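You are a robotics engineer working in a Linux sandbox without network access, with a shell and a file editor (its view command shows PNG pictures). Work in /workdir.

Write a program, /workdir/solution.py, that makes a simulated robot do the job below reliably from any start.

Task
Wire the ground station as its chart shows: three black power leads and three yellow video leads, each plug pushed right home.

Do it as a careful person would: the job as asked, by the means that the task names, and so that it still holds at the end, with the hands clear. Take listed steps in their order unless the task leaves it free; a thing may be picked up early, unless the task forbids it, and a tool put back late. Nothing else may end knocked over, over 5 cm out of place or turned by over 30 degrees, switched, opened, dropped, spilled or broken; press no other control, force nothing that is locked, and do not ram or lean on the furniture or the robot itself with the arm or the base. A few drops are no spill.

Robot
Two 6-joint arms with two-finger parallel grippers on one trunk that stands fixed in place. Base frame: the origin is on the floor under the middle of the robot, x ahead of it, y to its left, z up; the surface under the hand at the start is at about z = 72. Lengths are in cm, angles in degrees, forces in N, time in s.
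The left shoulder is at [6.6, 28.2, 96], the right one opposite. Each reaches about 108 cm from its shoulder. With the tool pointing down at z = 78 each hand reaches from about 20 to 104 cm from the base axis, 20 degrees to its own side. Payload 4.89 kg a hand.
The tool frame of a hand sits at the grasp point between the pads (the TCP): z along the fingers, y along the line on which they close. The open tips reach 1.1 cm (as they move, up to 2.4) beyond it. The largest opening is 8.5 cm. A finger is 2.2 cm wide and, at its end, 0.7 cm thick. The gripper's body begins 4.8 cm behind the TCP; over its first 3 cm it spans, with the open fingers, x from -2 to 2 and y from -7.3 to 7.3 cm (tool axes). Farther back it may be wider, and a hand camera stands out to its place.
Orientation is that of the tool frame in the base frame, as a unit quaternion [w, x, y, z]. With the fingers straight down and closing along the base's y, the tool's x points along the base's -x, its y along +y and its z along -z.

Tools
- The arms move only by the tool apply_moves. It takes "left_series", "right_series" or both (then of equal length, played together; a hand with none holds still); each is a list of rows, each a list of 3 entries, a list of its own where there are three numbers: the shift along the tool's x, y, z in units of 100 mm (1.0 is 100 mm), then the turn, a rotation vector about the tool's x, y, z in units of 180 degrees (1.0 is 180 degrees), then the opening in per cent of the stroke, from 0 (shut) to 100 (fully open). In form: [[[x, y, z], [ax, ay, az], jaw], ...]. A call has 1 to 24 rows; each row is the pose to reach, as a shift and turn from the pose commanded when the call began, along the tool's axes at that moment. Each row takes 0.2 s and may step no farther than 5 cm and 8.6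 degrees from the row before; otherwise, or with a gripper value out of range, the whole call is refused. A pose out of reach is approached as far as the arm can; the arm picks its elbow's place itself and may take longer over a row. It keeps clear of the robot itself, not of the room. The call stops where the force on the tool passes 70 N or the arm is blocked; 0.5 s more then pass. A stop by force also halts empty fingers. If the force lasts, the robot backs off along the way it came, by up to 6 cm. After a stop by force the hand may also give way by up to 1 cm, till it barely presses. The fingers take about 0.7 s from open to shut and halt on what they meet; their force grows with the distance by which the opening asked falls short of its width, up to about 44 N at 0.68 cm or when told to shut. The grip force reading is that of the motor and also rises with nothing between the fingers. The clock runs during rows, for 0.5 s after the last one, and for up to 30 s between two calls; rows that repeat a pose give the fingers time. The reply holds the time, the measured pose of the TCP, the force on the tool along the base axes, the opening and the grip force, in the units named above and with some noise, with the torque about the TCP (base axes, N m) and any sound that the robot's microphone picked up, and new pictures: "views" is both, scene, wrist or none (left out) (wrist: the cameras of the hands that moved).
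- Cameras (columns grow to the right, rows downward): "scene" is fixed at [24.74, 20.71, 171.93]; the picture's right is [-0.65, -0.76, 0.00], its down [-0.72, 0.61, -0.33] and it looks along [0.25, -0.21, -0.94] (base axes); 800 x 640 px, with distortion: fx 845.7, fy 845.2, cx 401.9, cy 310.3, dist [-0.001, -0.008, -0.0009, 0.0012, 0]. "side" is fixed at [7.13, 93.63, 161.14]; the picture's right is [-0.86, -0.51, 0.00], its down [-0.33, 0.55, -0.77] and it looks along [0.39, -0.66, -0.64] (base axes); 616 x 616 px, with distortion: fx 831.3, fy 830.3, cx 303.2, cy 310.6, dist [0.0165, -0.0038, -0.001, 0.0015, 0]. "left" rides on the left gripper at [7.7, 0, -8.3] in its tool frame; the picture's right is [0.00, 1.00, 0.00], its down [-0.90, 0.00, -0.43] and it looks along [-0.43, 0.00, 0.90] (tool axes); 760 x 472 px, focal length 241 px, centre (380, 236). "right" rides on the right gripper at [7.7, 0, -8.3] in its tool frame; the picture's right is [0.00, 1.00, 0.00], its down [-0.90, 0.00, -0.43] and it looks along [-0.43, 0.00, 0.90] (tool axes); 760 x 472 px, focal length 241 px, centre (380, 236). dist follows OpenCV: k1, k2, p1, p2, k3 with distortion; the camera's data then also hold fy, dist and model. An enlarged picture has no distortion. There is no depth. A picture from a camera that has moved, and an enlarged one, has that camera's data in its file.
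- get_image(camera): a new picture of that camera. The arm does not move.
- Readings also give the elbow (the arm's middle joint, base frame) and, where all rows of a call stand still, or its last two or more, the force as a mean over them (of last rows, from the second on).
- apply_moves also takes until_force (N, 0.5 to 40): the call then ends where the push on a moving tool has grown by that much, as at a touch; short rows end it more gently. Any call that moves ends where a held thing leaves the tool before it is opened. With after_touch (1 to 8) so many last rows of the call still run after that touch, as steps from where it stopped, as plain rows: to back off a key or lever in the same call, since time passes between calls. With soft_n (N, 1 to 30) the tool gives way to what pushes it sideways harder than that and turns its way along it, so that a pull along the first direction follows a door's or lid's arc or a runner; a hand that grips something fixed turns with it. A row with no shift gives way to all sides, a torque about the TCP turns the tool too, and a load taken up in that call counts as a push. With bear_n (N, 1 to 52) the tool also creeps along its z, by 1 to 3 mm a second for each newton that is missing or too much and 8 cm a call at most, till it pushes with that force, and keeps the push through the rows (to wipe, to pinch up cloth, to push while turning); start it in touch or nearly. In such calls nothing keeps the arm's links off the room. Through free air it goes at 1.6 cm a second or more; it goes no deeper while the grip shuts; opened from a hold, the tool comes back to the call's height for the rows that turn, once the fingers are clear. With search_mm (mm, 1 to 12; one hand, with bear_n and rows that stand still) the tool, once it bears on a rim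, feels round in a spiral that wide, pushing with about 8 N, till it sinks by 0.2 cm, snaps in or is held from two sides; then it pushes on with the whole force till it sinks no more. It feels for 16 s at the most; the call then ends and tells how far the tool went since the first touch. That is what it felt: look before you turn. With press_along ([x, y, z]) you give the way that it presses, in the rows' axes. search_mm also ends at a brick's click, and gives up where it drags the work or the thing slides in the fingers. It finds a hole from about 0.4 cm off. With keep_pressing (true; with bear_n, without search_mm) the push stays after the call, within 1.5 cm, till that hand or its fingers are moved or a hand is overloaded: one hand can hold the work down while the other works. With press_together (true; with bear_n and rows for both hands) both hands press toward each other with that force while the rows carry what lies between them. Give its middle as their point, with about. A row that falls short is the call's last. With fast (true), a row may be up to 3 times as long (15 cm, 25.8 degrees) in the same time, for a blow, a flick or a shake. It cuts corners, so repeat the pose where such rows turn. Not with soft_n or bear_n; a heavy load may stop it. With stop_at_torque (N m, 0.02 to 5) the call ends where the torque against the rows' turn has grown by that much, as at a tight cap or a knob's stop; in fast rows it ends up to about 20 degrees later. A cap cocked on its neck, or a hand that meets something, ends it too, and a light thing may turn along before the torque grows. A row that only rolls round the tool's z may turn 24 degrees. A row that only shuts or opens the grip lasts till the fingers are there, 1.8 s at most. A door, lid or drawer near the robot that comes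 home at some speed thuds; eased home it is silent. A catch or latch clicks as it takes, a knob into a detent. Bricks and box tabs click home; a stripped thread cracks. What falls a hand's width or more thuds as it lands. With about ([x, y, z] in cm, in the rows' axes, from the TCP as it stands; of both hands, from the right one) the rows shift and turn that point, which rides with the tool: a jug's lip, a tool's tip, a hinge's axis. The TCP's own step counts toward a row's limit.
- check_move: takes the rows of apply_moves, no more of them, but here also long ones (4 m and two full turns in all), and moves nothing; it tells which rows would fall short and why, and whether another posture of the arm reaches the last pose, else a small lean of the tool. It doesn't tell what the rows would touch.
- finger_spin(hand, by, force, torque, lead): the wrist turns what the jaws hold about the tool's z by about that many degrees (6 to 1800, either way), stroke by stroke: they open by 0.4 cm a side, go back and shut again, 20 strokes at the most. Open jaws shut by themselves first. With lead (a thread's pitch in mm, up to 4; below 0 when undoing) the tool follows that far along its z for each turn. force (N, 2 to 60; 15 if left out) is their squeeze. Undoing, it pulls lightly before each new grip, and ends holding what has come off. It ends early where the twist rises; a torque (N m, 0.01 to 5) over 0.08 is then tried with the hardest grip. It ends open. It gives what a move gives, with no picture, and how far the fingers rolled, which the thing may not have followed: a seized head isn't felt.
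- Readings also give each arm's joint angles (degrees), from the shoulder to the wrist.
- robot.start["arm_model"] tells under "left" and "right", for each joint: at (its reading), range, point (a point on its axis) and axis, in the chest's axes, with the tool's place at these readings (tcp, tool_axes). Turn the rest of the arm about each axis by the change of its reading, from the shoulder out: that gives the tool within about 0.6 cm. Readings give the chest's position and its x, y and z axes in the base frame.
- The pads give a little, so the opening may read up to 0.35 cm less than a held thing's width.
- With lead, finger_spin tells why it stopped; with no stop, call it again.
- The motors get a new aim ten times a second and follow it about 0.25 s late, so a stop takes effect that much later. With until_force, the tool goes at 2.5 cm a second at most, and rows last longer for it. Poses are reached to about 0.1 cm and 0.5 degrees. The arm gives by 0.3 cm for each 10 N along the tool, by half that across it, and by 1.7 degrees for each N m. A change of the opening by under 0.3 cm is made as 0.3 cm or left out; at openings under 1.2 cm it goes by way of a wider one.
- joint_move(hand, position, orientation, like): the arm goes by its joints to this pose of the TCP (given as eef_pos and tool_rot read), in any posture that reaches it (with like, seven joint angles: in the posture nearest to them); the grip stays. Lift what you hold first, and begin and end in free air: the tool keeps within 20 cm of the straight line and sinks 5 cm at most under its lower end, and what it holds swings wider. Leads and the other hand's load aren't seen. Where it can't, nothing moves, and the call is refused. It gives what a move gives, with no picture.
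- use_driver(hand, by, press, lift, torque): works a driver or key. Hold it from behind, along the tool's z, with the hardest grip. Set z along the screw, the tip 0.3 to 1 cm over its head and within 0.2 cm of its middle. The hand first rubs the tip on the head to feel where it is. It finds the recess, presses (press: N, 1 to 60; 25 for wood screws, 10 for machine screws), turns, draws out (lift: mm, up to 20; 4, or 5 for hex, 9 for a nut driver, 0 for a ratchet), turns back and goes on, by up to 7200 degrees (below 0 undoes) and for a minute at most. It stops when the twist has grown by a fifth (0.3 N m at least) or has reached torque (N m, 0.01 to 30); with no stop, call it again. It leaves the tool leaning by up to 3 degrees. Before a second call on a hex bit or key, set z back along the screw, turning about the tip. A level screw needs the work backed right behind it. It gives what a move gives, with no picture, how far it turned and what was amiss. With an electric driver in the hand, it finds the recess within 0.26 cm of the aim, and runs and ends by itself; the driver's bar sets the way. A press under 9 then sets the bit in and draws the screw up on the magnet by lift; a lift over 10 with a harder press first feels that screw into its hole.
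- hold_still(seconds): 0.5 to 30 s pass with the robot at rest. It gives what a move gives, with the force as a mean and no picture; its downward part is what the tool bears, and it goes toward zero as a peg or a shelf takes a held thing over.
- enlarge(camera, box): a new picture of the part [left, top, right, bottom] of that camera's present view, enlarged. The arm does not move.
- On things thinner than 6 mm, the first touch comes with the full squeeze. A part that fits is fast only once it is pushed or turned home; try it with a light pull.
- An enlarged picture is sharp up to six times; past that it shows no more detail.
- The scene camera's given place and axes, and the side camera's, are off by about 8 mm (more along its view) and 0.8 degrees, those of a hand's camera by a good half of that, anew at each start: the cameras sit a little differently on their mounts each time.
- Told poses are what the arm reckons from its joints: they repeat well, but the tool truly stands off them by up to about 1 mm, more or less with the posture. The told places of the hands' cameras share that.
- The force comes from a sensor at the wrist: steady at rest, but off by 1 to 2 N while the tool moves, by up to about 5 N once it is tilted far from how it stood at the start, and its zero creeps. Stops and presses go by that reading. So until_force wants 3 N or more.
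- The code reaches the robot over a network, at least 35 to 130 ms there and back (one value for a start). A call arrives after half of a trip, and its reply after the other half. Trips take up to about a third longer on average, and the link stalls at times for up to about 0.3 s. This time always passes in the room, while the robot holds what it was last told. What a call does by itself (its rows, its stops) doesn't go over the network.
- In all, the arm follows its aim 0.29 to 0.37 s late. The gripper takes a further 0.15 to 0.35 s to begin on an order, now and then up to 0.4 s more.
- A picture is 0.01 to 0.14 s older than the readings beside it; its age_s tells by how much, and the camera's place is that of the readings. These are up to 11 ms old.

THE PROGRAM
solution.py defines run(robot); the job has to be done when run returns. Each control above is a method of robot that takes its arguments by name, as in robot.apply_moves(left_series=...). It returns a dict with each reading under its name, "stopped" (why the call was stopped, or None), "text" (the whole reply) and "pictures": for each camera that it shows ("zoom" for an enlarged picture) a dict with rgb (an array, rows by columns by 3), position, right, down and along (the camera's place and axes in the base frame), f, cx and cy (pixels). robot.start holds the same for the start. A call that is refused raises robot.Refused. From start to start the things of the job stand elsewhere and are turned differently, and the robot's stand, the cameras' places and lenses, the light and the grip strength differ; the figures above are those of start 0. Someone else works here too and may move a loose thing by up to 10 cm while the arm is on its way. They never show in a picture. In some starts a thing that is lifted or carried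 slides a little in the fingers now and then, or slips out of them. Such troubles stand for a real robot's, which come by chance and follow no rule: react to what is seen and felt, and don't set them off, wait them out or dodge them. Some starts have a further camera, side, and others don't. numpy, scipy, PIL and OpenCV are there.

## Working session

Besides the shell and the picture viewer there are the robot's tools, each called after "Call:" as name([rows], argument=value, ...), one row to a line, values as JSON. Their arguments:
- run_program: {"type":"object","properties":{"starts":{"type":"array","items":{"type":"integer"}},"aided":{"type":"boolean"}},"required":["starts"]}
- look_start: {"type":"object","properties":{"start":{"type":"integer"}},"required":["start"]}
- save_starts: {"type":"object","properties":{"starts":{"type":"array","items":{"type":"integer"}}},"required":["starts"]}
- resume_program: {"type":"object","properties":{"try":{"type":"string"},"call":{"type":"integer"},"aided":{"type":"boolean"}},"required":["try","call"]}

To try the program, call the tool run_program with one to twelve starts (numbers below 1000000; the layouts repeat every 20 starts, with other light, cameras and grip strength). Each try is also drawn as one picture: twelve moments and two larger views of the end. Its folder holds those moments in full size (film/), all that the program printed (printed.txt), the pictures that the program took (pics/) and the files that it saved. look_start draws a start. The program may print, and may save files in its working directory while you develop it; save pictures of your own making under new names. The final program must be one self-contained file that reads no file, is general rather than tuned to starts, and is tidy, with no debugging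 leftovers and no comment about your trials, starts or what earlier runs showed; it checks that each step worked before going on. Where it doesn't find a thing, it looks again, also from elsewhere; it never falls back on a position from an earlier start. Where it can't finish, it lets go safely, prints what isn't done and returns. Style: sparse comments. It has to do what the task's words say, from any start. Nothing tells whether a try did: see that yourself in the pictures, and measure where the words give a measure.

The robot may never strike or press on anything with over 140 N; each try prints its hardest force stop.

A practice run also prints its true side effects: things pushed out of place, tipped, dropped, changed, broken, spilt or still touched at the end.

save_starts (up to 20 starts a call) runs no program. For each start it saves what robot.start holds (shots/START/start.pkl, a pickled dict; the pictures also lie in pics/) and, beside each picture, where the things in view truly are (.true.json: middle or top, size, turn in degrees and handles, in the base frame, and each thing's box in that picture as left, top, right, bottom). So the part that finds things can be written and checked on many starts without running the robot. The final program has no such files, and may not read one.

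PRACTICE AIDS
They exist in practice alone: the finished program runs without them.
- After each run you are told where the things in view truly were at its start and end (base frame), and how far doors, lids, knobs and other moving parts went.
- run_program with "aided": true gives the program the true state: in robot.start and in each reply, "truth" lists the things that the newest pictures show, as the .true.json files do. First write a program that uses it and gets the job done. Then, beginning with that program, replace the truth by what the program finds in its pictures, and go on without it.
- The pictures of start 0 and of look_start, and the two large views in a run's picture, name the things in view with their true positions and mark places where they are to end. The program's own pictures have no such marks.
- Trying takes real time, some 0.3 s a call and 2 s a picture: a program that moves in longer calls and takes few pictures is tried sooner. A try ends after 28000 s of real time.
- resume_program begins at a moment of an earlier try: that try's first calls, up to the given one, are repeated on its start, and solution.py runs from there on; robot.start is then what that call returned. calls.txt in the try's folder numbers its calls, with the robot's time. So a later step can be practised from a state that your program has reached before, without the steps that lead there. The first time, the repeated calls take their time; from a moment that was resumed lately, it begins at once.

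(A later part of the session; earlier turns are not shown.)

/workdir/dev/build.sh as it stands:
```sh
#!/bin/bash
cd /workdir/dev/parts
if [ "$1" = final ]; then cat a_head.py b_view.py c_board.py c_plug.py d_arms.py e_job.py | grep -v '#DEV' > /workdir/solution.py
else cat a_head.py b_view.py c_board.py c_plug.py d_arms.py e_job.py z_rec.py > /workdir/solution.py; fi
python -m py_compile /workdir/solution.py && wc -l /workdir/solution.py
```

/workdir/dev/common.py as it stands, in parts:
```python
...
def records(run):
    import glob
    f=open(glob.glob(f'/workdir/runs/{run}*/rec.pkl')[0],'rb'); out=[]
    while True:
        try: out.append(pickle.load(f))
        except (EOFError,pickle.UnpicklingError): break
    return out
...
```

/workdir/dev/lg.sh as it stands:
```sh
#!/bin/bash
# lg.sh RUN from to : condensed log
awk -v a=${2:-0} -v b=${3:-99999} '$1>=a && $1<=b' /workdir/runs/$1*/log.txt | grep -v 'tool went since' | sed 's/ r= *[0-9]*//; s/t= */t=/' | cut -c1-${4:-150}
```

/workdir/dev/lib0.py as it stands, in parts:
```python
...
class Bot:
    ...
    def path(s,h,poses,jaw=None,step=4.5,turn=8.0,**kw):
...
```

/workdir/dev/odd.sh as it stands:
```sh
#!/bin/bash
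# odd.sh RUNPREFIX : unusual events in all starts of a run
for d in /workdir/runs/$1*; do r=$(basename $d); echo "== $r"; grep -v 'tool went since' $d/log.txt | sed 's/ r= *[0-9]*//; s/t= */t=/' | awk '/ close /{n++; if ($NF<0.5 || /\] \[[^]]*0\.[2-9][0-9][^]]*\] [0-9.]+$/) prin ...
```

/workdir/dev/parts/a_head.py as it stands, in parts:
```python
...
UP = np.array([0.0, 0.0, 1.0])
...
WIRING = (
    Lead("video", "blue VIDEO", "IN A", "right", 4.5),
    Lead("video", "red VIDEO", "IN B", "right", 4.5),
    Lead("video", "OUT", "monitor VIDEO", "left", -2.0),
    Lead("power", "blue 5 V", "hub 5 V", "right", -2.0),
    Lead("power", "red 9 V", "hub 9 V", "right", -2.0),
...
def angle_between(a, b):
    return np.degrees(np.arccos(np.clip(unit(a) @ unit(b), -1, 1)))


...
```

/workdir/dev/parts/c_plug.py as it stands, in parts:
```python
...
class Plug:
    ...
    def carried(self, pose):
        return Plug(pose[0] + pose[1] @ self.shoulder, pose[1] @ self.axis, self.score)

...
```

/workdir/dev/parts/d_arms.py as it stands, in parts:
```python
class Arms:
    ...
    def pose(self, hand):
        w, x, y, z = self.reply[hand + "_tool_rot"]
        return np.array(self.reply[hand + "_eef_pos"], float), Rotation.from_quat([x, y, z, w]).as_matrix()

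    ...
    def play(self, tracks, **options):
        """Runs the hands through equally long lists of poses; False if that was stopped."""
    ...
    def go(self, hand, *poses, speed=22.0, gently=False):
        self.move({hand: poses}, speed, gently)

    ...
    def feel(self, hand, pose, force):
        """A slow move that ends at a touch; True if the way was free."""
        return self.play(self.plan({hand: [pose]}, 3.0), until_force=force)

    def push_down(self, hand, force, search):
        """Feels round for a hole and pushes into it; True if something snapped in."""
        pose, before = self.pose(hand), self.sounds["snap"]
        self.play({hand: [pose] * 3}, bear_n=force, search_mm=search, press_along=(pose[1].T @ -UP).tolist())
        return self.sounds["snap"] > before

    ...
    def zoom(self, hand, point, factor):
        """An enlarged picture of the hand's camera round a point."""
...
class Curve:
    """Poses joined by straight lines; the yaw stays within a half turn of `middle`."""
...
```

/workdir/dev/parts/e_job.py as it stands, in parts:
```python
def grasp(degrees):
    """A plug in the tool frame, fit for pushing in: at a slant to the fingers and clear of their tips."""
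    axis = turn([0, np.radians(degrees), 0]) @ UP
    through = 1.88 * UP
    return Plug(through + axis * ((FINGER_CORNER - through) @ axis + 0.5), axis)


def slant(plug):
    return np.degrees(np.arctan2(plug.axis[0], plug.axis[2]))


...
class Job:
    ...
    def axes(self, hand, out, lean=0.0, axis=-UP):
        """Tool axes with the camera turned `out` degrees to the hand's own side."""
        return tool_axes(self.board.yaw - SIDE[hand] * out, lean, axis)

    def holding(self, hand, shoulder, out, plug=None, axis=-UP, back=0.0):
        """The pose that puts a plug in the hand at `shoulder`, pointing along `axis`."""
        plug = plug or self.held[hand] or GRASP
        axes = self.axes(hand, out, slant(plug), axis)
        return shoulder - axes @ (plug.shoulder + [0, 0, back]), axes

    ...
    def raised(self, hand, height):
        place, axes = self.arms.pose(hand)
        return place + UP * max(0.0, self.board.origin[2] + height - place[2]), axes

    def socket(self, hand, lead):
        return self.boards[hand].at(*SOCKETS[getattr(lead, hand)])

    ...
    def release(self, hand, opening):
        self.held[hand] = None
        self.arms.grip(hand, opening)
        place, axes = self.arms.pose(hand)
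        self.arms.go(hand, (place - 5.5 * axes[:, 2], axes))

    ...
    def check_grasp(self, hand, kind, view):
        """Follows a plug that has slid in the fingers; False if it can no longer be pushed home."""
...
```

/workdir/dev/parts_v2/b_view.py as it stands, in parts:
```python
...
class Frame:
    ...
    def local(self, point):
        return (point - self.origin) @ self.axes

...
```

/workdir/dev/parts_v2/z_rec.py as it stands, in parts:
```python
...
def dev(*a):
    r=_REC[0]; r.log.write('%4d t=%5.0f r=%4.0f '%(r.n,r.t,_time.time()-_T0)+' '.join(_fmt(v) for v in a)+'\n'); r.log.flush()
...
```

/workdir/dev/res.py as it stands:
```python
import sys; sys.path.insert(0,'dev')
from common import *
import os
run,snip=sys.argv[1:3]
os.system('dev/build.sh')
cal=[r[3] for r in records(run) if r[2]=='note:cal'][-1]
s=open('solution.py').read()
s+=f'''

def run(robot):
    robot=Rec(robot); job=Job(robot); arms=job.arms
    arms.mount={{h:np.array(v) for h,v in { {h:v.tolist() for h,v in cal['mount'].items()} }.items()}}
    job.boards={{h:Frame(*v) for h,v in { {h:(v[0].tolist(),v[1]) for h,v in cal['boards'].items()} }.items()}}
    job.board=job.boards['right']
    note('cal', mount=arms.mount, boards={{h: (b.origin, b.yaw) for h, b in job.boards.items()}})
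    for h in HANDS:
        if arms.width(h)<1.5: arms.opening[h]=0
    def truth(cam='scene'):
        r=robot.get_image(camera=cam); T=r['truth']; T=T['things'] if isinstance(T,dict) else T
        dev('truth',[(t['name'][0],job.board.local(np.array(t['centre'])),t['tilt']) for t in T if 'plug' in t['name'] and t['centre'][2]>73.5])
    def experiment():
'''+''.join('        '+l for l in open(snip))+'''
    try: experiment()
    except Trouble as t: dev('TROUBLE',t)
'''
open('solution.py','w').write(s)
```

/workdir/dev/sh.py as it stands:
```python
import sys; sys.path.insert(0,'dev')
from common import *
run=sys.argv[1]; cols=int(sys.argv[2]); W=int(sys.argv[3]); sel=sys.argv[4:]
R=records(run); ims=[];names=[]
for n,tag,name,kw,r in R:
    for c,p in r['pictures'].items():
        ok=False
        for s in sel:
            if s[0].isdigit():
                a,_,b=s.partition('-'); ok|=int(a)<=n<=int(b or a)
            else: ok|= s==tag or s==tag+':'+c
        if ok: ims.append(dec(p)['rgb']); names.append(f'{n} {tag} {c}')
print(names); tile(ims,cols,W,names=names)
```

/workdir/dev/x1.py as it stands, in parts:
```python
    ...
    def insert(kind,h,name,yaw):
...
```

View /workdir/dev/m0.png

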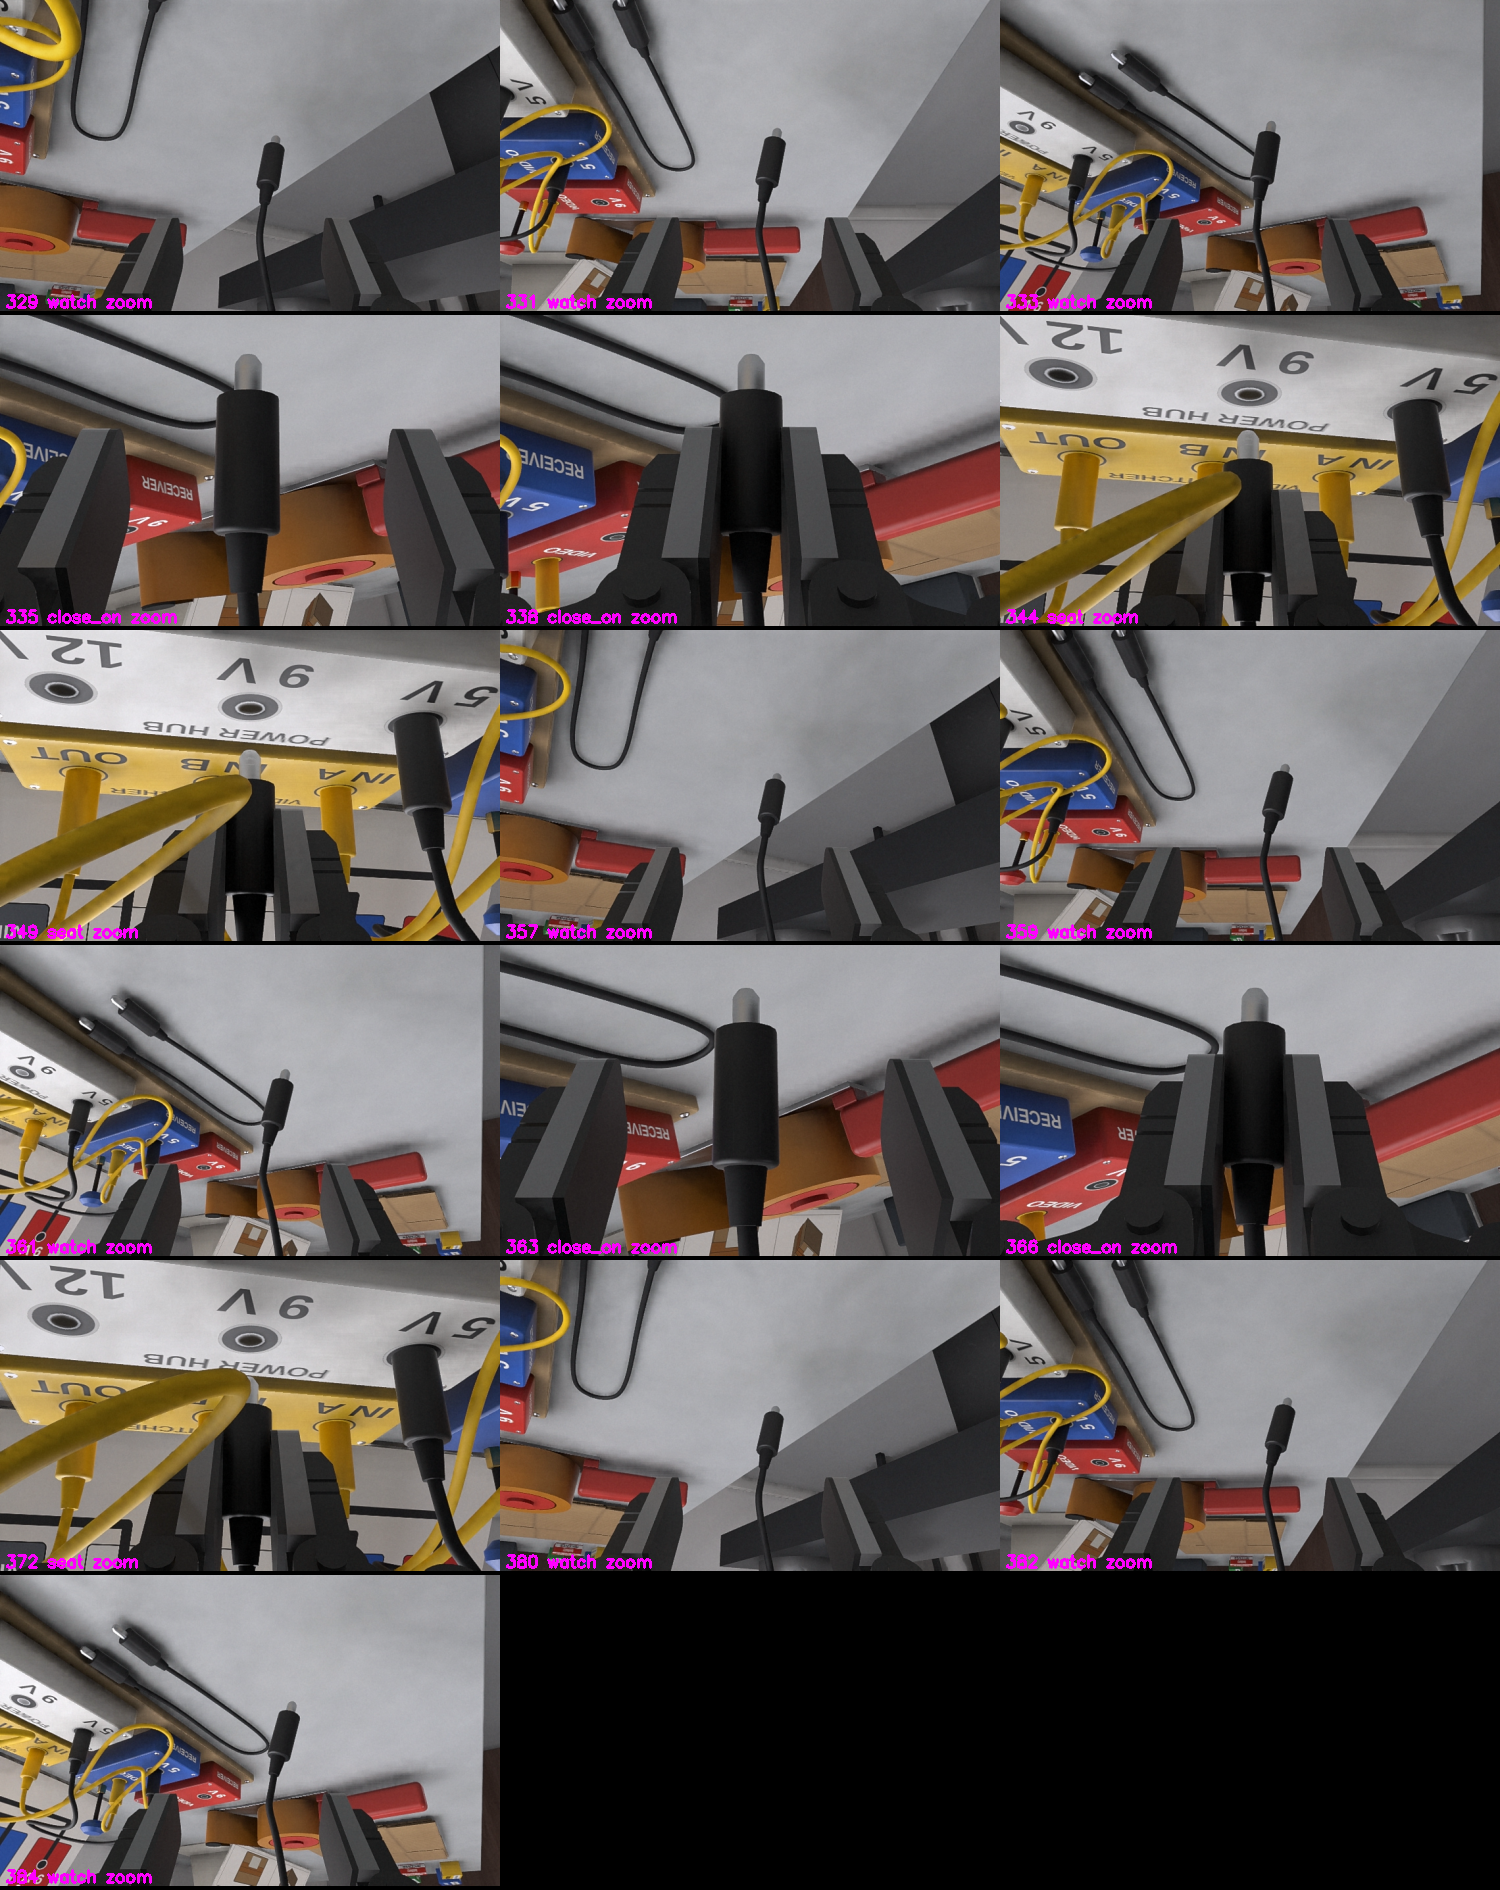

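```bash
cd /workdir; dev/odd.sh 015_start19 120 | head -70; grep LEAD runs/015_start19/log.txt | cut -c1-70
```

```text
== 015_start19
 278 t=581 socket hub 5 V None
 280 t=584    [seat] stopped in row 4 (right hand): the force on the tool changed by as much as was asked; the commanded
 297 t=622    [park] heard: pop
 424 t=890 grasp left [0.25 0.10 0.35] 0.91 1.22
 426 t=909 pushed [0.46 0.20 0.36] False
 434 t=939 pushed [0.07 0.64 0.45] False
 442 t=970 pushed [-0.66 0.06 0.62] False
 450 t=1001 pushed [-0.00 0.59 0.69] False
 451 t=1002 TROUBLE advance the plug did not go into hub 12 V
 495 t=1095 recheck blue VIDEO -0.08
 501 t=1114 recheck IN A -0.04
 506 t=1131 recheck red VIDEO -0.02
 511 t=1148 recheck IN B -0.08
 517 t=1168 recheck OUT -0.04
 523 t=1186 recheck monitor VIDEO -0.06
 529 t=1202 recheck blue 5 V -0.38
 535 t=1220 recheck hub 5 V -0.02
 540 t=1237 recheck red 9 V -0.04
 545 t=1254 recheck hub 9 V -0.04
 551 t=1274 recheck hub 12 V -0.04
 556 t=1291 recheck monitor 12 V -0.08
 563 t=1313    [draw_out] heard: pop
 565 t=1320    [hand_over] heard: pop, pop
 590 t=1373    [retake] heard: thud
 618 t=1428 socket hub 5 V None
 633 t=1479 pushed [0.24 0.46 0.35] False
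 636 t=1482 grasp left [0.09 0.06 0.16] 0.39 1.22
 636 t=1482 socket blue 5 V None
 641 t=1510 pushed [-0.58 0.12 0.30] False
 644 t=1513 socket blue 5 V None
 649 t=1541 pushed [0.11 0.66 0.25] False
 652 t=1544 socket blue 5 V None
 657 t=1572 pushed [-0.30 -0.44 0.20] False
 658 t=1573 TROUBLE advance the plug did not go into blue 5 V
 666 t=1596    [draw_out] heard: pop
 689 t=1638 grasp right [0.10 -0.12 0.17] 0.52 1.22
 689 t=1638 socket hub 5 V None
 702 t=1673 socket blue 5 V None
 704 t=1675    [seat] stopped in row 3 (left hand): the force on the tool changed by as much as was asked; the commanded
 717 t=1703 recheck blue VIDEO -0.42
 723 t=1722 recheck IN A None
 728 t=1739 recheck red VIDEO -0.06
 733 t=1756 recheck IN B -0.08
 739 t=1777 recheck OUT -0.06
 745 t=1795 recheck monitor VIDEO -0.08
 751 t=1811 recheck blue 5 V -0.08
 757 t=1829 recheck hub 5 V -0.08
 762 t=1846 recheck red 9 V -0.06
 767 t=1863 recheck hub 9 V 0.14
 773 t=1883 recheck hub 12 V -0.06
 778 t=1900 recheck monitor 12 V -0.12
close 16 hanging 19
  29 t=   63 r=  59 LEAD video blue VIDEO IN A
  96 t=  207 r= 336 LEAD video red VIDEO IN B
 162 t=  342 r= 565 LEAD video OUT monitor VIDEO
 229 t=  480 r= 775 LEAD power blue 5 V hub 5 V
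 299 t=  624 r=1032 LEAD power red 9 V hub 9 V
 366 t=  766 r=1294 LEAD power hub 12 V monitor 12 V
 557 t= 1296 r=2180 LEAD power blue 5 V hub 5 V
```

```bash
cd /workdir; python dev/sh.py 015_start19 3 500 278 296 299 424 429 529; cp dev/m0.png dev/m1.png; python dev/sh.py 015_start27 3 500 282 292 295 298 484 ; cp dev/m0.png dev/m2.png; python dev/sh.py 015_start14 3 500 223 228 236 244; python - <<'E'
import cv2,numpy as np
a=[cv2.imread(f'/workdir/dev/m{i}.png') for i in (1,2,0)]
cv2.imwrite('/workdir/dev/m0.png',np.vstack(a))
E
dev/lg.sh 015_start19 286 299; dev/lg.sh 015_start19 420 430;  dev/lg.sh 015_start27 286 299; dev/lg.sh 015_start14 218 236
```

```text
['278 seat zoom', '296 seat zoom', '299 wire scene', '424 seat zoom', '429 seat zoom', '529 recheck zoom']
['295 seat zoom', '298 wire scene', '484 recheck zoom']
['223 seat zoom', '228 seat zoom', '236 seat zoom', '244 seat zoom']
 286 t=593 gap hub 5 V -0.08
 291 t=609 grasp left [0.00 0.07 0.00] 0.99 1.22
 291 t=609 socket blue 5 V [-0.04 0.01 0.00]
 293 t=614 pushed [0.00 -0.02 0.01] True
 296 t=617 gap blue 5 V -0.04
 297 t=622    [park] heard: pop
 299 t=624 LEAD power red 9 V hub 9 V
 424 t=890 grasp left [0.25 0.10 0.35] 0.91 1.22
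 424 t=890 socket hub 12 V [-0.06 0.01 0.00]
 426 t=909 pushed [0.46 0.20 0.36] False
 429 t=911 grasp left [0.14 0.03 0.20] 0.85 1.22
 429 t=911 socket hub 12 V [0.08 -0.01 0.00]
 290 t=606 grasp left [0.07 -0.13 0.10] 0.99 1.24
 290 t=606 socket blue 5 V [-0.03 -0.01 0.00]
 292 t=612 pushed [0.16 -0.03 -0.16] True
 295 t=614 gap blue 5 V -0.04
 296 t=620    [park] heard: pop, thud
 298 t=621 LEAD power red 9 V hub 9 V
 218 t=452 gap OUT -0.02
 223 t=467 grasp right [0.09 0.05 0.09] 0.98 1.21
 223 t=467 socket monitor VIDEO [0.06 0.01 0.00]
 225 t=483 pushed [0.79 0.11 0.78] False
 228 t=486 grasp right [0.02 0.03 0.02] 0.97 1.21
 228 t=486 socket monitor VIDEO [-0.04 -0.03 0.00]
 233 t=514 pushed [0.11 0.60 1.16] False
 236 t=516 grasp right [-0.02 0.04 -0.02] 0.97 1.21
 236 t=516 socket monitor VIDEO [0.10 0.03 0.00]
```

View /workdir/dev/m0.png

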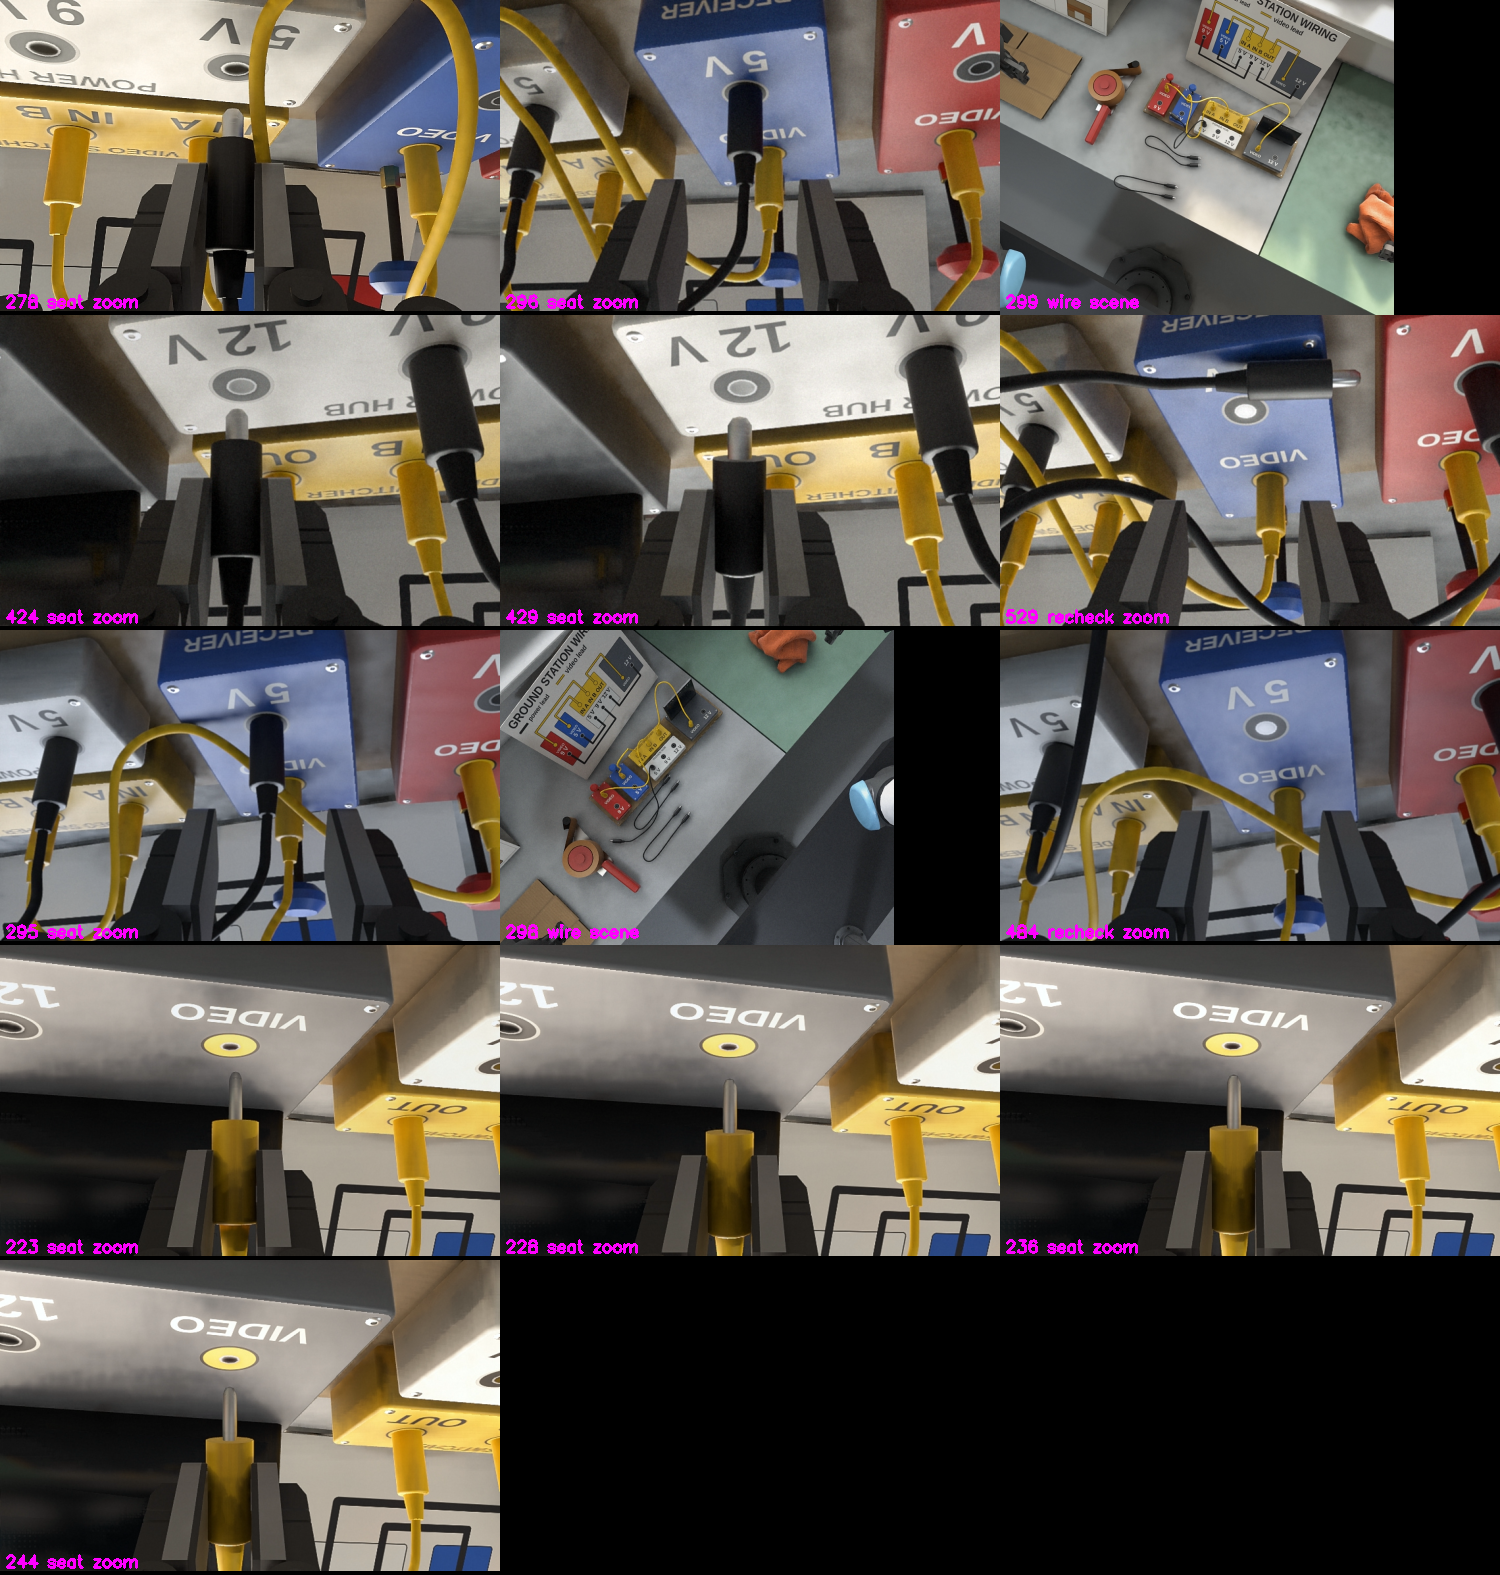

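```bash
cd /workdir; sed -n '288,297p' runs/015_start27/calls.txt | cut -c1-60; cat > /tmp/s.py <<'E'
hand='left'; lead=WIRING[3]; socket=job.socket(hand,lead)
job.held[hand]=grasp(angle_between(arms.pose(hand)[1][:,2],-UP))
job.check_grasp(hand,'power',arms.zoom(hand,socket+UP*2,3.2))
def above(height,x=0.,y=0.): return job.holding(hand,socket+job.board.axes@[x,y,0.9+height],12)
def at(): return job.held[hand].carried(arms.pose(hand)).shoulder-socket
def F(): return np.array(arms.reply[hand+'_force'])
for dx,dy in ((0,0),(0.1,0),(-0.1,0),(0,0.1),(0,-0.1),(0.2,0),(-0.2,0),(0,0.2),(0,-0.2),(0.3,0),(-0.3,0),(0,0.3),(0,-0.3),(0,0)):
    arms.go(hand,above(0.15,dx,dy),speed=10); f0=F()
    arms.feel(hand,above(-0.8,dx,dy),5); a=at(); f1=F()-f0
    s=arms.sounds['snap']; pose=arms.pose(hand)
    if a[2]<0.75: arms.play({hand:[pose]*3},bear_n=36,press_along=(pose[1].T@-UP).tolist())
    dev('TRY',dx,dy,'touch',a,f1,'end',at(),F()-f0,arms.sounds['snap']>s)
    p=arms.sounds['pop']
    for f in (4,8,12,16,24,32):
        if arms.feel(hand,job.raised(hand,arms.pose(hand)[0][2]-job.board.origin[2]+1.5),f) or arms.sounds['pop']>p: break
    dev('pull',f,arms.sounds['pop']>p)
    arms.go(hand,above(1.2),speed=6)
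    job.check_grasp(hand,'power',arms.zoom(hand,socket+UP*2,3.2))
E
python dev/res.py 015_start27 /tmp/s.py
```

```text
288 604.2 s apply_moves
289 605.8 s apply_moves
290 605.9 s enlarge
291 606.8 s apply_moves
292 611.6 s apply_moves
293 612.9 s apply_moves
294 614.0 s apply_moves
295 614.1 s enlarge
296 619.6 s apply_moves
297 621.0 s apply_moves
1170 /workdir/solution.py
```

Call:
resume_program(try="015_start27", call=290, aided=true)

```text
start 27: the program ran to its end; ended at 681 s after 78 calls; force stops 0; side effects: gs power1 b is still touched; gs power1 is still touched; picture: runs/016_start27/film.png
truly, at the start (base frame, cm): power lead middle [40.1, 10.3, 72.3]; power plug middle [40.9, 0.0, 72.6], turned -73.0 degrees; power plug middle [44.2, 0.8, 72.6], turned -79.0 degrees; power lead middle [48.7, 14.5, 72.3]; power plug middle [47.6, 4.2, 72.6], turned -84.0 degrees; power plug middle [51.0, 4.3, 72.6], turned -90.0 degrees; power lead middle [57.7, 9.3, 72.3]; power plug middle [56.8, -1.1, 72.6], turned -82.0 degrees; power plug middle [60.2, -0.8, 72.6], turned -88.0 degrees; video lead middle [40.9, -29.9, 72.3]; video plug middle [39.7, -19.3, 72.6], turned -37.0 degrees; video plug middle [43.1, -19.5, 72.6], turned -149.0 degrees; video lead middle [50.6, -20.1, 72.3]; video plug middle [47.9, -9.9, 72.6], turned -28.0 degrees; video plug middle [51.3, -9.5, 72.6], turned -140.0 degrees; video lead middle [57.9, -20.2, 72.3]
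truly, at the end (base frame, cm): power lead middle [61.0, 2.3, 85.3]; power plug middle [65.4, -0.7, 76.8], turned 74.0 degrees; power plug middle [65.5, 7.4, 79.0], turned -58.0 degrees; power lead middle [48.7, 14.5, 72.3]; power plug middle [47.5, 4.2, 72.6], turned -120.0 degrees; power plug middle [51.0, 4.3, 72.6], turned -175.0 degrees; power lead middle [57.7, 9.3, 72.3]; power plug middle [56.8, -1.1, 72.6], turned -90.0 degrees; power plug middle [60.2, -0.8, 72.6], turned -88.0 degrees; video lead middle [70.1, 3.3, 86.7]; video plug middle [70.6, 7.5, 76.6], turned 72.0 degrees; video plug middle [71.7, -0.7, 76.6], turned -89.0 degrees; video lead middle [73.5, -17.7, 82.5]; video plug middle [65.8, -19.0, 76.6], turned -106.0 degrees; video plug middle [71.7, -10.3, 76.6], turned 52.0 degrees; video lead middle [68.5, 4.2, 79.5]
```

```bash
cd /workdir; dev/lg.sh 016_start27 0 100 150 | grep -v 'stopped in\|heard'; python - <<'E'
import sys; sys.path.insert(0,'dev')
from common import *
for n,tag,name,kw,r in records('016_start27'):
    if 'bear_n' in kw: print(n,r['text'].split('\n')[0][:150], r.get('stopped'), r['t']); 
E
```

```text
   1 t=0 grasp left [0.03 -0.10 0.04] 0.99 1.24
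   4 t=610 TRY 0 0 touch [0.12 -0.01 0.60] [0.20 0.30 -2.80] end [0.12 0.00 -0.08] [-3.00 2.40 16.70] True
   7 t=614 pull 12 True
   9 t=615 grasp left [0.03 -0.11 0.04] 0.99 1.24
  12 t=618 TRY 0.10 0 touch [0.14 -0.02 0.56] [0.10 0.20 -2.20] end [0.17 -0.03 -0.08] [-4.20 2.40 17.70] True
  15 t=623 pull 12 True
  17 t=624 grasp left [-0.00 -0.10 -0.01] 0.99 1.24
  19 t=626 TRY -0.10 0 touch [0.12 -0.03 0.88] [3.20 -0.50 1.80] end [0.12 -0.03 0.88] [3.20 -0.50 1.80] False
  20 t=628 pull 4 False
  22 t=628 grasp left [0.02 -0.07 0.03] 0.99 1.24
  24 t=631 TRY 0 0.10 touch [0.12 0.04 0.85] [2.50 -2.40 0.10] end [0.12 0.04 0.85] [2.50 -2.40 0.10] False
  25 t=632 pull 4 False
  27 t=633 grasp left [0.01 -0.07 0.02] 0.99 1.24
  29 t=635 TRY 0 -0.10 touch [0.08 -0.02 0.88] [-0.40 -0.30 -1.20] end [0.08 -0.02 0.88] [-0.40 -0.30 -1.20] False
  30 t=637 pull 4 False
  32 t=638 grasp left [0.01 -0.08 0.02] 0.99 1.24
  34 t=640 TRY 0.20 0 touch [0.08 -0.00 0.86] [-1.40 -0.50 0.40] end [0.08 -0.00 0.86] [-1.40 -0.50 0.40] False
  35 t=642 pull 4 False
  37 t=642 grasp left [0.01 -0.10 0.01] 0.99 1.24
  39 t=645 TRY -0.20 0 touch [-0.03 0.01 0.90] [0.70 -1.30 1.10] end [-0.03 0.01 0.90] [0.70 -1.30 1.10] False
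  40 t=646 pull 4 False
  42 t=647 grasp left [-0.01 -0.08 -0.01] 1.00 1.24
  44 t=649 TRY 0 0.20 touch [-0.07 0.06 0.88] [-1.20 -2.40 0.30] end [-0.07 0.06 0.88] [-1.20 -2.40 0.30] False
  45 t=651 pull 4 False
  47 t=652 grasp left [-0.02 -0.13 -0.04] 0.99 1.24
  49 t=654 TRY 0 -0.20 touch [-0.01 -0.05 0.87] [-0.60 2.90 1.70] end [-0.01 -0.05 0.87] [-0.60 2.90 1.70] False
  50 t=656 pull 4 False
  52 t=656 grasp left [-0.01 -0.05 -0.02] 0.99 1.24
  54 t=659 TRY 0.30 0 touch [0.26 0.04 0.86] [-0.50 0.60 0.30] end [0.26 0.04 0.86] [-0.50 0.60 0.30] False
  55 t=660 pull 4 False
  57 t=661 grasp left [-0.02 -0.10 -0.03] 0.99 1.24
  59 t=663 TRY -0.30 0 touch [-0.28 -0.02 0.89] [1.70 0.90 0.60] end [-0.28 -0.02 0.89] [1.70 0.90 0.60] False
  60 t=665 pull 4 False
  62 t=666 grasp left [-0.05 -0.08 -0.08] 0.97 1.19
  64 t=668 TRY 0 0.30 touch [-0.05 0.34 0.91] [-0.40 -0.40 1.10] end [-0.05 0.34 0.91] [-0.40 -0.40 1.10] False
  65 t=670 pull 4 False
  67 t=670 grasp left [-0.02 -0.10 -0.04] 0.98 1.19
  69 t=672 TRY 0 -0.30 touch [-0.01 -0.34 0.88] [0.80 -0.30 0.10] end [-0.01 -0.34 0.88] [0.80 -0.30 0.10] False
  70 t=674 pull 4 False
  72 t=675 grasp left [-0.04 -0.12 -0.07] 0.97 1.19
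  74 t=677 TRY 0 0 touch [-0.03 -0.02 0.97] [1.00 -0.20 0.10] end [-0.03 -0.02 0.97] [1.00 -0.20 0.10] False
  76 t=680 pull 8 False
  78 t=680 grasp left [-0.05 -0.11 -0.07] 1.00 1.19
4 t: 609.5 None 609.5
12 t: 618.4 None 618.4
```

```bash
cd /workdir; cat > /tmp/s.py <<'E'
hand='left'; lead=WIRING[3]; socket=job.socket(hand,lead)
job.held[hand]=grasp(angle_between(arms.pose(hand)[1][:,2],-UP))
job.check_grasp(hand,'power',arms.zoom(hand,socket+UP*2,3.2))
def above(height,x=0.,y=0.): return job.holding(hand,socket+job.board.axes@[x,y,0.9+height],12)
def at(): return job.held[hand].carried(arms.pose(hand)).shoulder-socket
def F(): return np.array(arms.reply[hand+'_force'])
for dx,dy in ((0,0),(-0.1,0),(0,0.1),(0,-0.1),(0.2,0),(-0.2,0),(0,0.2),(0,-0.2),(0.3,0),(-0.3,0),(0,0.3),(0,-0.3),(0.45,0),(0,0)):
    arms.go(hand,above(0.15,dx,dy),speed=10); f0=F(); L=[]
    s=arms.sounds['snap']
    for k in range(4):
        place,axes=arms.pose(hand)
        arms.feel(hand,(place-UP*0.8,axes),7); L.append(at())
        if at()[2]<0.66: break
    else:
        pose=arms.pose(hand); arms.play({hand:[pose]*3},bear_n=36,search_mm=5,press_along=(pose[1].T@-UP).tolist()); L+=['search',at(),arms.sounds['snap']>s]
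    pose=arms.pose(hand)
    if at()[2]<0.66 and arms.sounds['snap']==s: arms.play({hand:[pose]*3},bear_n=36,press_along=(pose[1].T@-UP).tolist())
    dev('TRY',dx,dy,L,'end',at(),F()-f0,arms.sounds['snap']>s)
    arms.go(hand,job.raised(hand,arms.pose(hand)[0][2]-job.board.origin[2]+2),speed=3)
    arms.go(hand,above(1.2),speed=6)
    job.check_grasp(hand,'power',arms.zoom(hand,socket+UP*2,3.2))
E
python dev/res.py 015_start27 /tmp/s.py
```

```text
1170 /workdir/solution.py
```

Call:
resume_program(try="015_start27", call=290, aided=true)

```text
start 27: the program ran to its end; ended at 776 s after 118 calls; force stops 0; side effects: gs power1 b is still touched; picture: runs/017_start27/film.png
truly, at the start (base frame, cm): power lead middle [40.1, 10.3, 72.3]; power plug middle [40.9, 0.0, 72.6], turned -73.0 degrees; power plug middle [44.2, 0.8, 72.6], turned -79.0 degrees; power lead middle [48.7, 14.5, 72.3]; power plug middle [47.6, 4.2, 72.6], turned -84.0 degrees; power plug middle [51.0, 4.3, 72.6], turned -90.0 degrees; power lead middle [57.7, 9.3, 72.3]; power plug middle [56.8, -1.1, 72.6], turned -82.0 degrees; power plug middle [60.2, -0.8, 72.6], turned -88.0 degrees; video lead middle [40.9, -29.9, 72.3]; video plug middle [39.7, -19.3, 72.6], turned -37.0 degrees; video plug middle [43.1, -19.5, 72.6], turned -149.0 degrees; video lead middle [50.6, -20.1, 72.3]; video plug middle [47.9, -9.9, 72.6], turned -28.0 degrees; video plug middle [51.3, -9.5, 72.6], turned -140.0 degrees; video lead middle [57.9, -20.2, 72.3]
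truly, at the end (base frame, cm): power lead middle [61.5, 2.6, 85.3]; power plug middle [65.4, -0.7, 76.8], turned 74.0 degrees; power plug middle [65.6, 7.5, 79.1], turned -59.0 degrees; power lead middle [48.7, 14.5, 72.3]; power plug middle [47.5, 4.2, 72.6], turned -120.0 degrees; power plug middle [51.0, 4.3, 72.6], turned -175.0 degrees; power lead middle [57.7, 9.3, 72.3]; power plug middle [56.8, -1.1, 72.6], turned -90.0 degrees; power plug middle [60.2, -0.8, 72.6], turned -88.0 degrees; video lead middle [70.1, 3.3, 86.7]; video plug middle [70.6, 7.5, 76.6], turned 72.0 degrees; video plug middle [71.7, -0.7, 76.6], turned -89.0 degrees; video lead middle [73.5, -17.7, 82.5]; video plug middle [65.8, -19.0, 76.6], turned -106.0 degrees; video plug middle [71.7, -10.3, 76.6], turned 52.0 degrees; video lead middle [68.5, 4.3, 79.4]
```

```bash
cd /workdir; dev/lg.sh 017_start27 0 200 220 | grep -v 'stopped in\|heard'
```

```text
   1 t=0 grasp left [0.04 -0.11 0.06] 0.99 1.24
   5 t=611 TRY 0 0 ([0.07 -0.01 0.67], [0.06 -0.00 0.47]) end [0.09 -0.03 -0.07] [-2.80 2.00 18.70] True
   8 t=614 grasp left [0.01 -0.06 0.01] 0.99 1.24
  12 t=618 TRY -0.10 0 ([0.09 0.03 0.72], [0.11 0.03 0.60]) end [0.13 0.03 -0.05] [-0.30 3.90 19.40] True
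  15 t=622 grasp left [-0.01 -0.09 -0.01] 0.99 1.24
  19 t=626 TRY 0 0.10 ([0.03 0.00 0.67], [0.05 0.02 0.55]) end [0.08 0.02 -0.07] [-1.60 -2.00 20.00] True
  22 t=629 grasp left [-0.01 -0.11 -0.02] 0.99 1.24
  26 t=634 TRY 0 -0.10 ([0.08 -0.01 0.68], [0.07 -0.03 0.54]) end [0.08 -0.03 -0.06] [-3.40 5.90 20.00] True
  29 t=637 grasp left [-0.02 -0.13 -0.03] 0.99 1.24
  35 t=651 TRY 0.20 0 ([0.17 0.07 0.91], [0.18 -0.04 0.91], [0.18 -0.04 0.89], [0.15 -0.04 0.76], search, [0.16 -0.06 -0.07], True) end [0.16 -0.06 -0.07] [-1.30 -1.10 2.70] True
  38 t=654 grasp left [-0.03 -0.12 -0.05] 1.00 1.24
  44 t=665 TRY -0.20 0 ([-0.25 -0.00 0.89], [-0.26 -0.00 0.89], [-0.28 0.01 0.89], [-0.21 -0.01 0.89], search, [0.17 -0.06 -0.06], True) end [0.17 -0.06 -0.06] [-0.80 1.60 1.80] True
  47 t=668 grasp left [-0.02 -0.09 -0.03] 0.99 1.24
  53 t=679 TRY 0 0.20 ([-0.00 0.14 0.86], [0.00 0.13 0.83], [0.10 0.02 0.86], [0.13 0.02 0.67], search, [0.12 0.00 -0.09], True) end [0.12 0.00 -0.09] [0.60 0.30 4.60] True
  56 t=682 grasp left [-0.03 -0.09 -0.04] 0.99 1.24
  61 t=688 TRY 0 -0.20 ([0.15 -0.01 0.83], [0.15 -0.04 0.77], [0.14 -0.02 0.54]) end [0.15 -0.01 -0.08] [-1.10 8.50 18.70] True
  64 t=691 grasp left [-0.03 -0.11 -0.05] 1.00 1.24
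  70 t=701 TRY 0.30 0 ([0.23 -0.02 0.89], [0.21 -0.01 0.88], [0.19 -0.02 0.85], [0.19 -0.02 0.74], search, [0.16 -0.01 -0.13], True) end [0.16 -0.01 -0.13] [0.50 -0.40 1.90] True
  73 t=704 grasp left [-0.04 -0.11 -0.06] 0.99 1.24
  79 t=717 TRY -0.30 0 ([-0.35 0.04 0.82], [-0.37 0.05 0.82], [-0.35 0.03 0.82], [-0.36 0.02 0.82], search, [0.21 -0.04 -0.11], True) end [0.21 -0.04 -0.11] [-0.60 -0.20 3.70] True
  82 t=720 grasp left [-0.07 -0.09 -0.11] 0.99 1.24
  88 t=731 TRY 0 0.30 ([-0.03 0.35 0.90], [0.00 0.32 0.90], [-0.02 0.32 0.90], [-0.04 0.32 0.90], search, [0.24 0.01 -0.06], True) end [0.24 0.01 -0.06] [-1.30 2.40 3.30] True
  91 t=734 grasp left [-0.06 -0.09 -0.10] 0.99 1.24
  97 t=746 TRY 0 -0.30 ([-0.04 -0.30 0.81], [-0.06 -0.29 0.81], [-0.01 -0.34 0.81], [-0.02 -0.34 0.81], search, [0.23 -0.03 -0.07], True) end [0.23 -0.03 -0.07] [-0.70 0.80 4.40] True
 100 t=749 grasp left [-0.07 -0.08 -0.12] 0.99 1.24
 106 t=759 TRY 0.45 0 ([0.38 -0.03 0.89], [0.43 -0.02 0.88], [0.46 -0.03 0.85], [0.43 -0.04 0.83], search, [0.31 -0.03 -0.11], True) end [0.31 -0.03 -0.11] [0.30 -0.10 1.90] True
 109 t=762 grasp left [-0.10 -0.10 -0.15] 0.99 1.24
 115 t=773 TRY 0 0 ([0.00 0.07 0.87], [-0.02 0.07 0.87], [0.02 0.04 0.87], [0.01 0.04 0.87], search, [0.31 -0.05 -0.05], True) end [0.31 -0.05 -0.05] [-0.70 0.90 4.10] True
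 118 t=776 grasp left [-0.11 -0.10 -0.17] 0.99 1.24
```

```bash
cd /workdir; cat > /tmp/s.py <<'E'
hand='left'; lead=WIRING[3]; socket=job.socket(hand,lead)
job.held[hand]=grasp(angle_between(arms.pose(hand)[1][:,2],-UP)); dev(slant(job.held[hand]))
job.check_grasp(hand,'power',arms.zoom(hand,socket+UP*2,3.2))
def above(height,x=0.,y=0.): return job.holding(hand,socket+job.board.axes@[x,y,0.9+height],12)
def F(): return np.array(arms.reply[hand+'_force'])
arms.opening['right']=8.5
ax=job.axes('right',90,50); arms.go('right',(socket+UP*9+np.array([-3,0,0])-ax@[5,0,24],ax))
def pic(): arms.zoom('right',socket+UP*9+np.array([-4,0,0]),2.2); dev('F',F(),job.board.local(arms.pose(hand)[0]))
pic()
arms.go(hand,above(0.15),speed=10); arms.push_down(hand,36,5); job.release(hand,2.8); pic()
for z in (12,18):
    arms.go(hand,job.raised(hand,z)); pic()
a=arms.pose(hand); home=job.board.at(-18,45,30),job.axes(hand,0); c=Curve([a,home],-60)
for t in (0.15,0.3,0.45,0.6):
    arms.go(hand,c.at(t)); pic()
E
python dev/res.py 015_start27 /tmp/s.py
```

```text
1170 /workdir/solution.py
```

Call:
resume_program(try="015_start27", call=290, aided=true)

```text
start 27: the program ran to its end; ended at 626 s after 20 calls; force stops 0; side effects: none; picture: runs/018_start27/film.png
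truly, at the start (base frame, cm): power lead middle [40.1, 10.3, 72.3]; power plug middle [40.9, 0.0, 72.6], turned -73.0 degrees; power plug middle [44.2, 0.8, 72.6], turned -79.0 degrees; power lead middle [48.7, 14.5, 72.3]; power plug middle [47.6, 4.2, 72.6], turned -84.0 degrees; power plug middle [51.0, 4.3, 72.6], turned -90.0 degrees; power lead middle [57.7, 9.3, 72.3]; power plug middle [56.8, -1.1, 72.6], turned -82.0 degrees; power plug middle [60.2, -0.8, 72.6], turned -88.0 degrees; video lead middle [40.9, -29.9, 72.3]; video plug middle [39.7, -19.3, 72.6], turned -37.0 degrees; video plug middle [43.1, -19.5, 72.6], turned -149.0 degrees; video lead middle [50.6, -20.1, 72.3]; video plug middle [47.9, -9.9, 72.6], turned -28.0 degrees; video plug middle [51.3, -9.5, 72.6], turned -140.0 degrees; video lead middle [57.9, -20.2, 72.3]
truly, at the end (base frame, cm): power lead middle [61.6, 11.3, 75.8]; power plug middle [65.3, -0.7, 77.0], turned 75.0 degrees; power plug middle [67.4, 24.0, 72.6], turned -83.0 degrees; power lead middle [48.7, 14.5, 72.3]; power plug middle [47.5, 4.2, 72.6], turned -120.0 degrees; power plug middle [51.0, 4.3, 72.6], turned -175.0 degrees; power lead middle [57.7, 9.3, 72.3]; power plug middle [56.8, -1.1, 72.6], turned -90.0 degrees; power plug middle [60.2, -0.8, 72.6], turned -41.0 degrees; video lead middle [70.1, 3.3, 86.7]; video plug middle [70.6, 7.5, 76.6], turned 72.0 degrees; video plug middle [71.7, -0.7, 76.6], turned -89.0 degrees; video lead middle [73.5, -17.7, 82.5]; video plug middle [65.8, -19.0, 76.6], turned -106.0 degrees; video plug middle [71.7, -10.3, 76.6], turned 52.0 degrees; video lead middle [67.7, 4.6, 80.6]
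```

```bash
cd /workdir; dev/lg.sh 018_start27 0 200 220; python dev/sh.py 018_start27 3 500 2-100
```

```text
   0 t=0 32.46
   1 t=0 grasp left [0.04 -0.11 0.06] 0.99 1.24
   3 t=611 F [2.20 0.10 -1.00] [-0.74 13.07 5.16]
   8 t=619 F [2.20 -0.20 -1.80] [-3.71 13.84 7.45]
   9 t=620    [] heard: pop
  10 t=620 F [2.90 -0.20 -1.80] [-3.75 13.82 11.98]
  12 t=621 F [2.20 -0.50 -2.30] [-3.68 13.86 17.97]
  14 t=622 F [2.00 -1.10 -2.20] [-5.91 18.46 19.76]
  15 t=624    [] heard: thud
  16 t=624 F [1.50 -0.30 -1.30] [-7.99 23.28 21.60]
  18 t=625 F [1.30 -0.60 -1.40] [-10.05 27.85 23.38]
  20 t=626 F [1.40 0.00 -0.50] [-12.29 32.51 25.19]
['3  zoom', '8  zoom', '10  zoom', '12  zoom', '14  zoom', '16  zoom', '18  zoom', '20  zoom']
```

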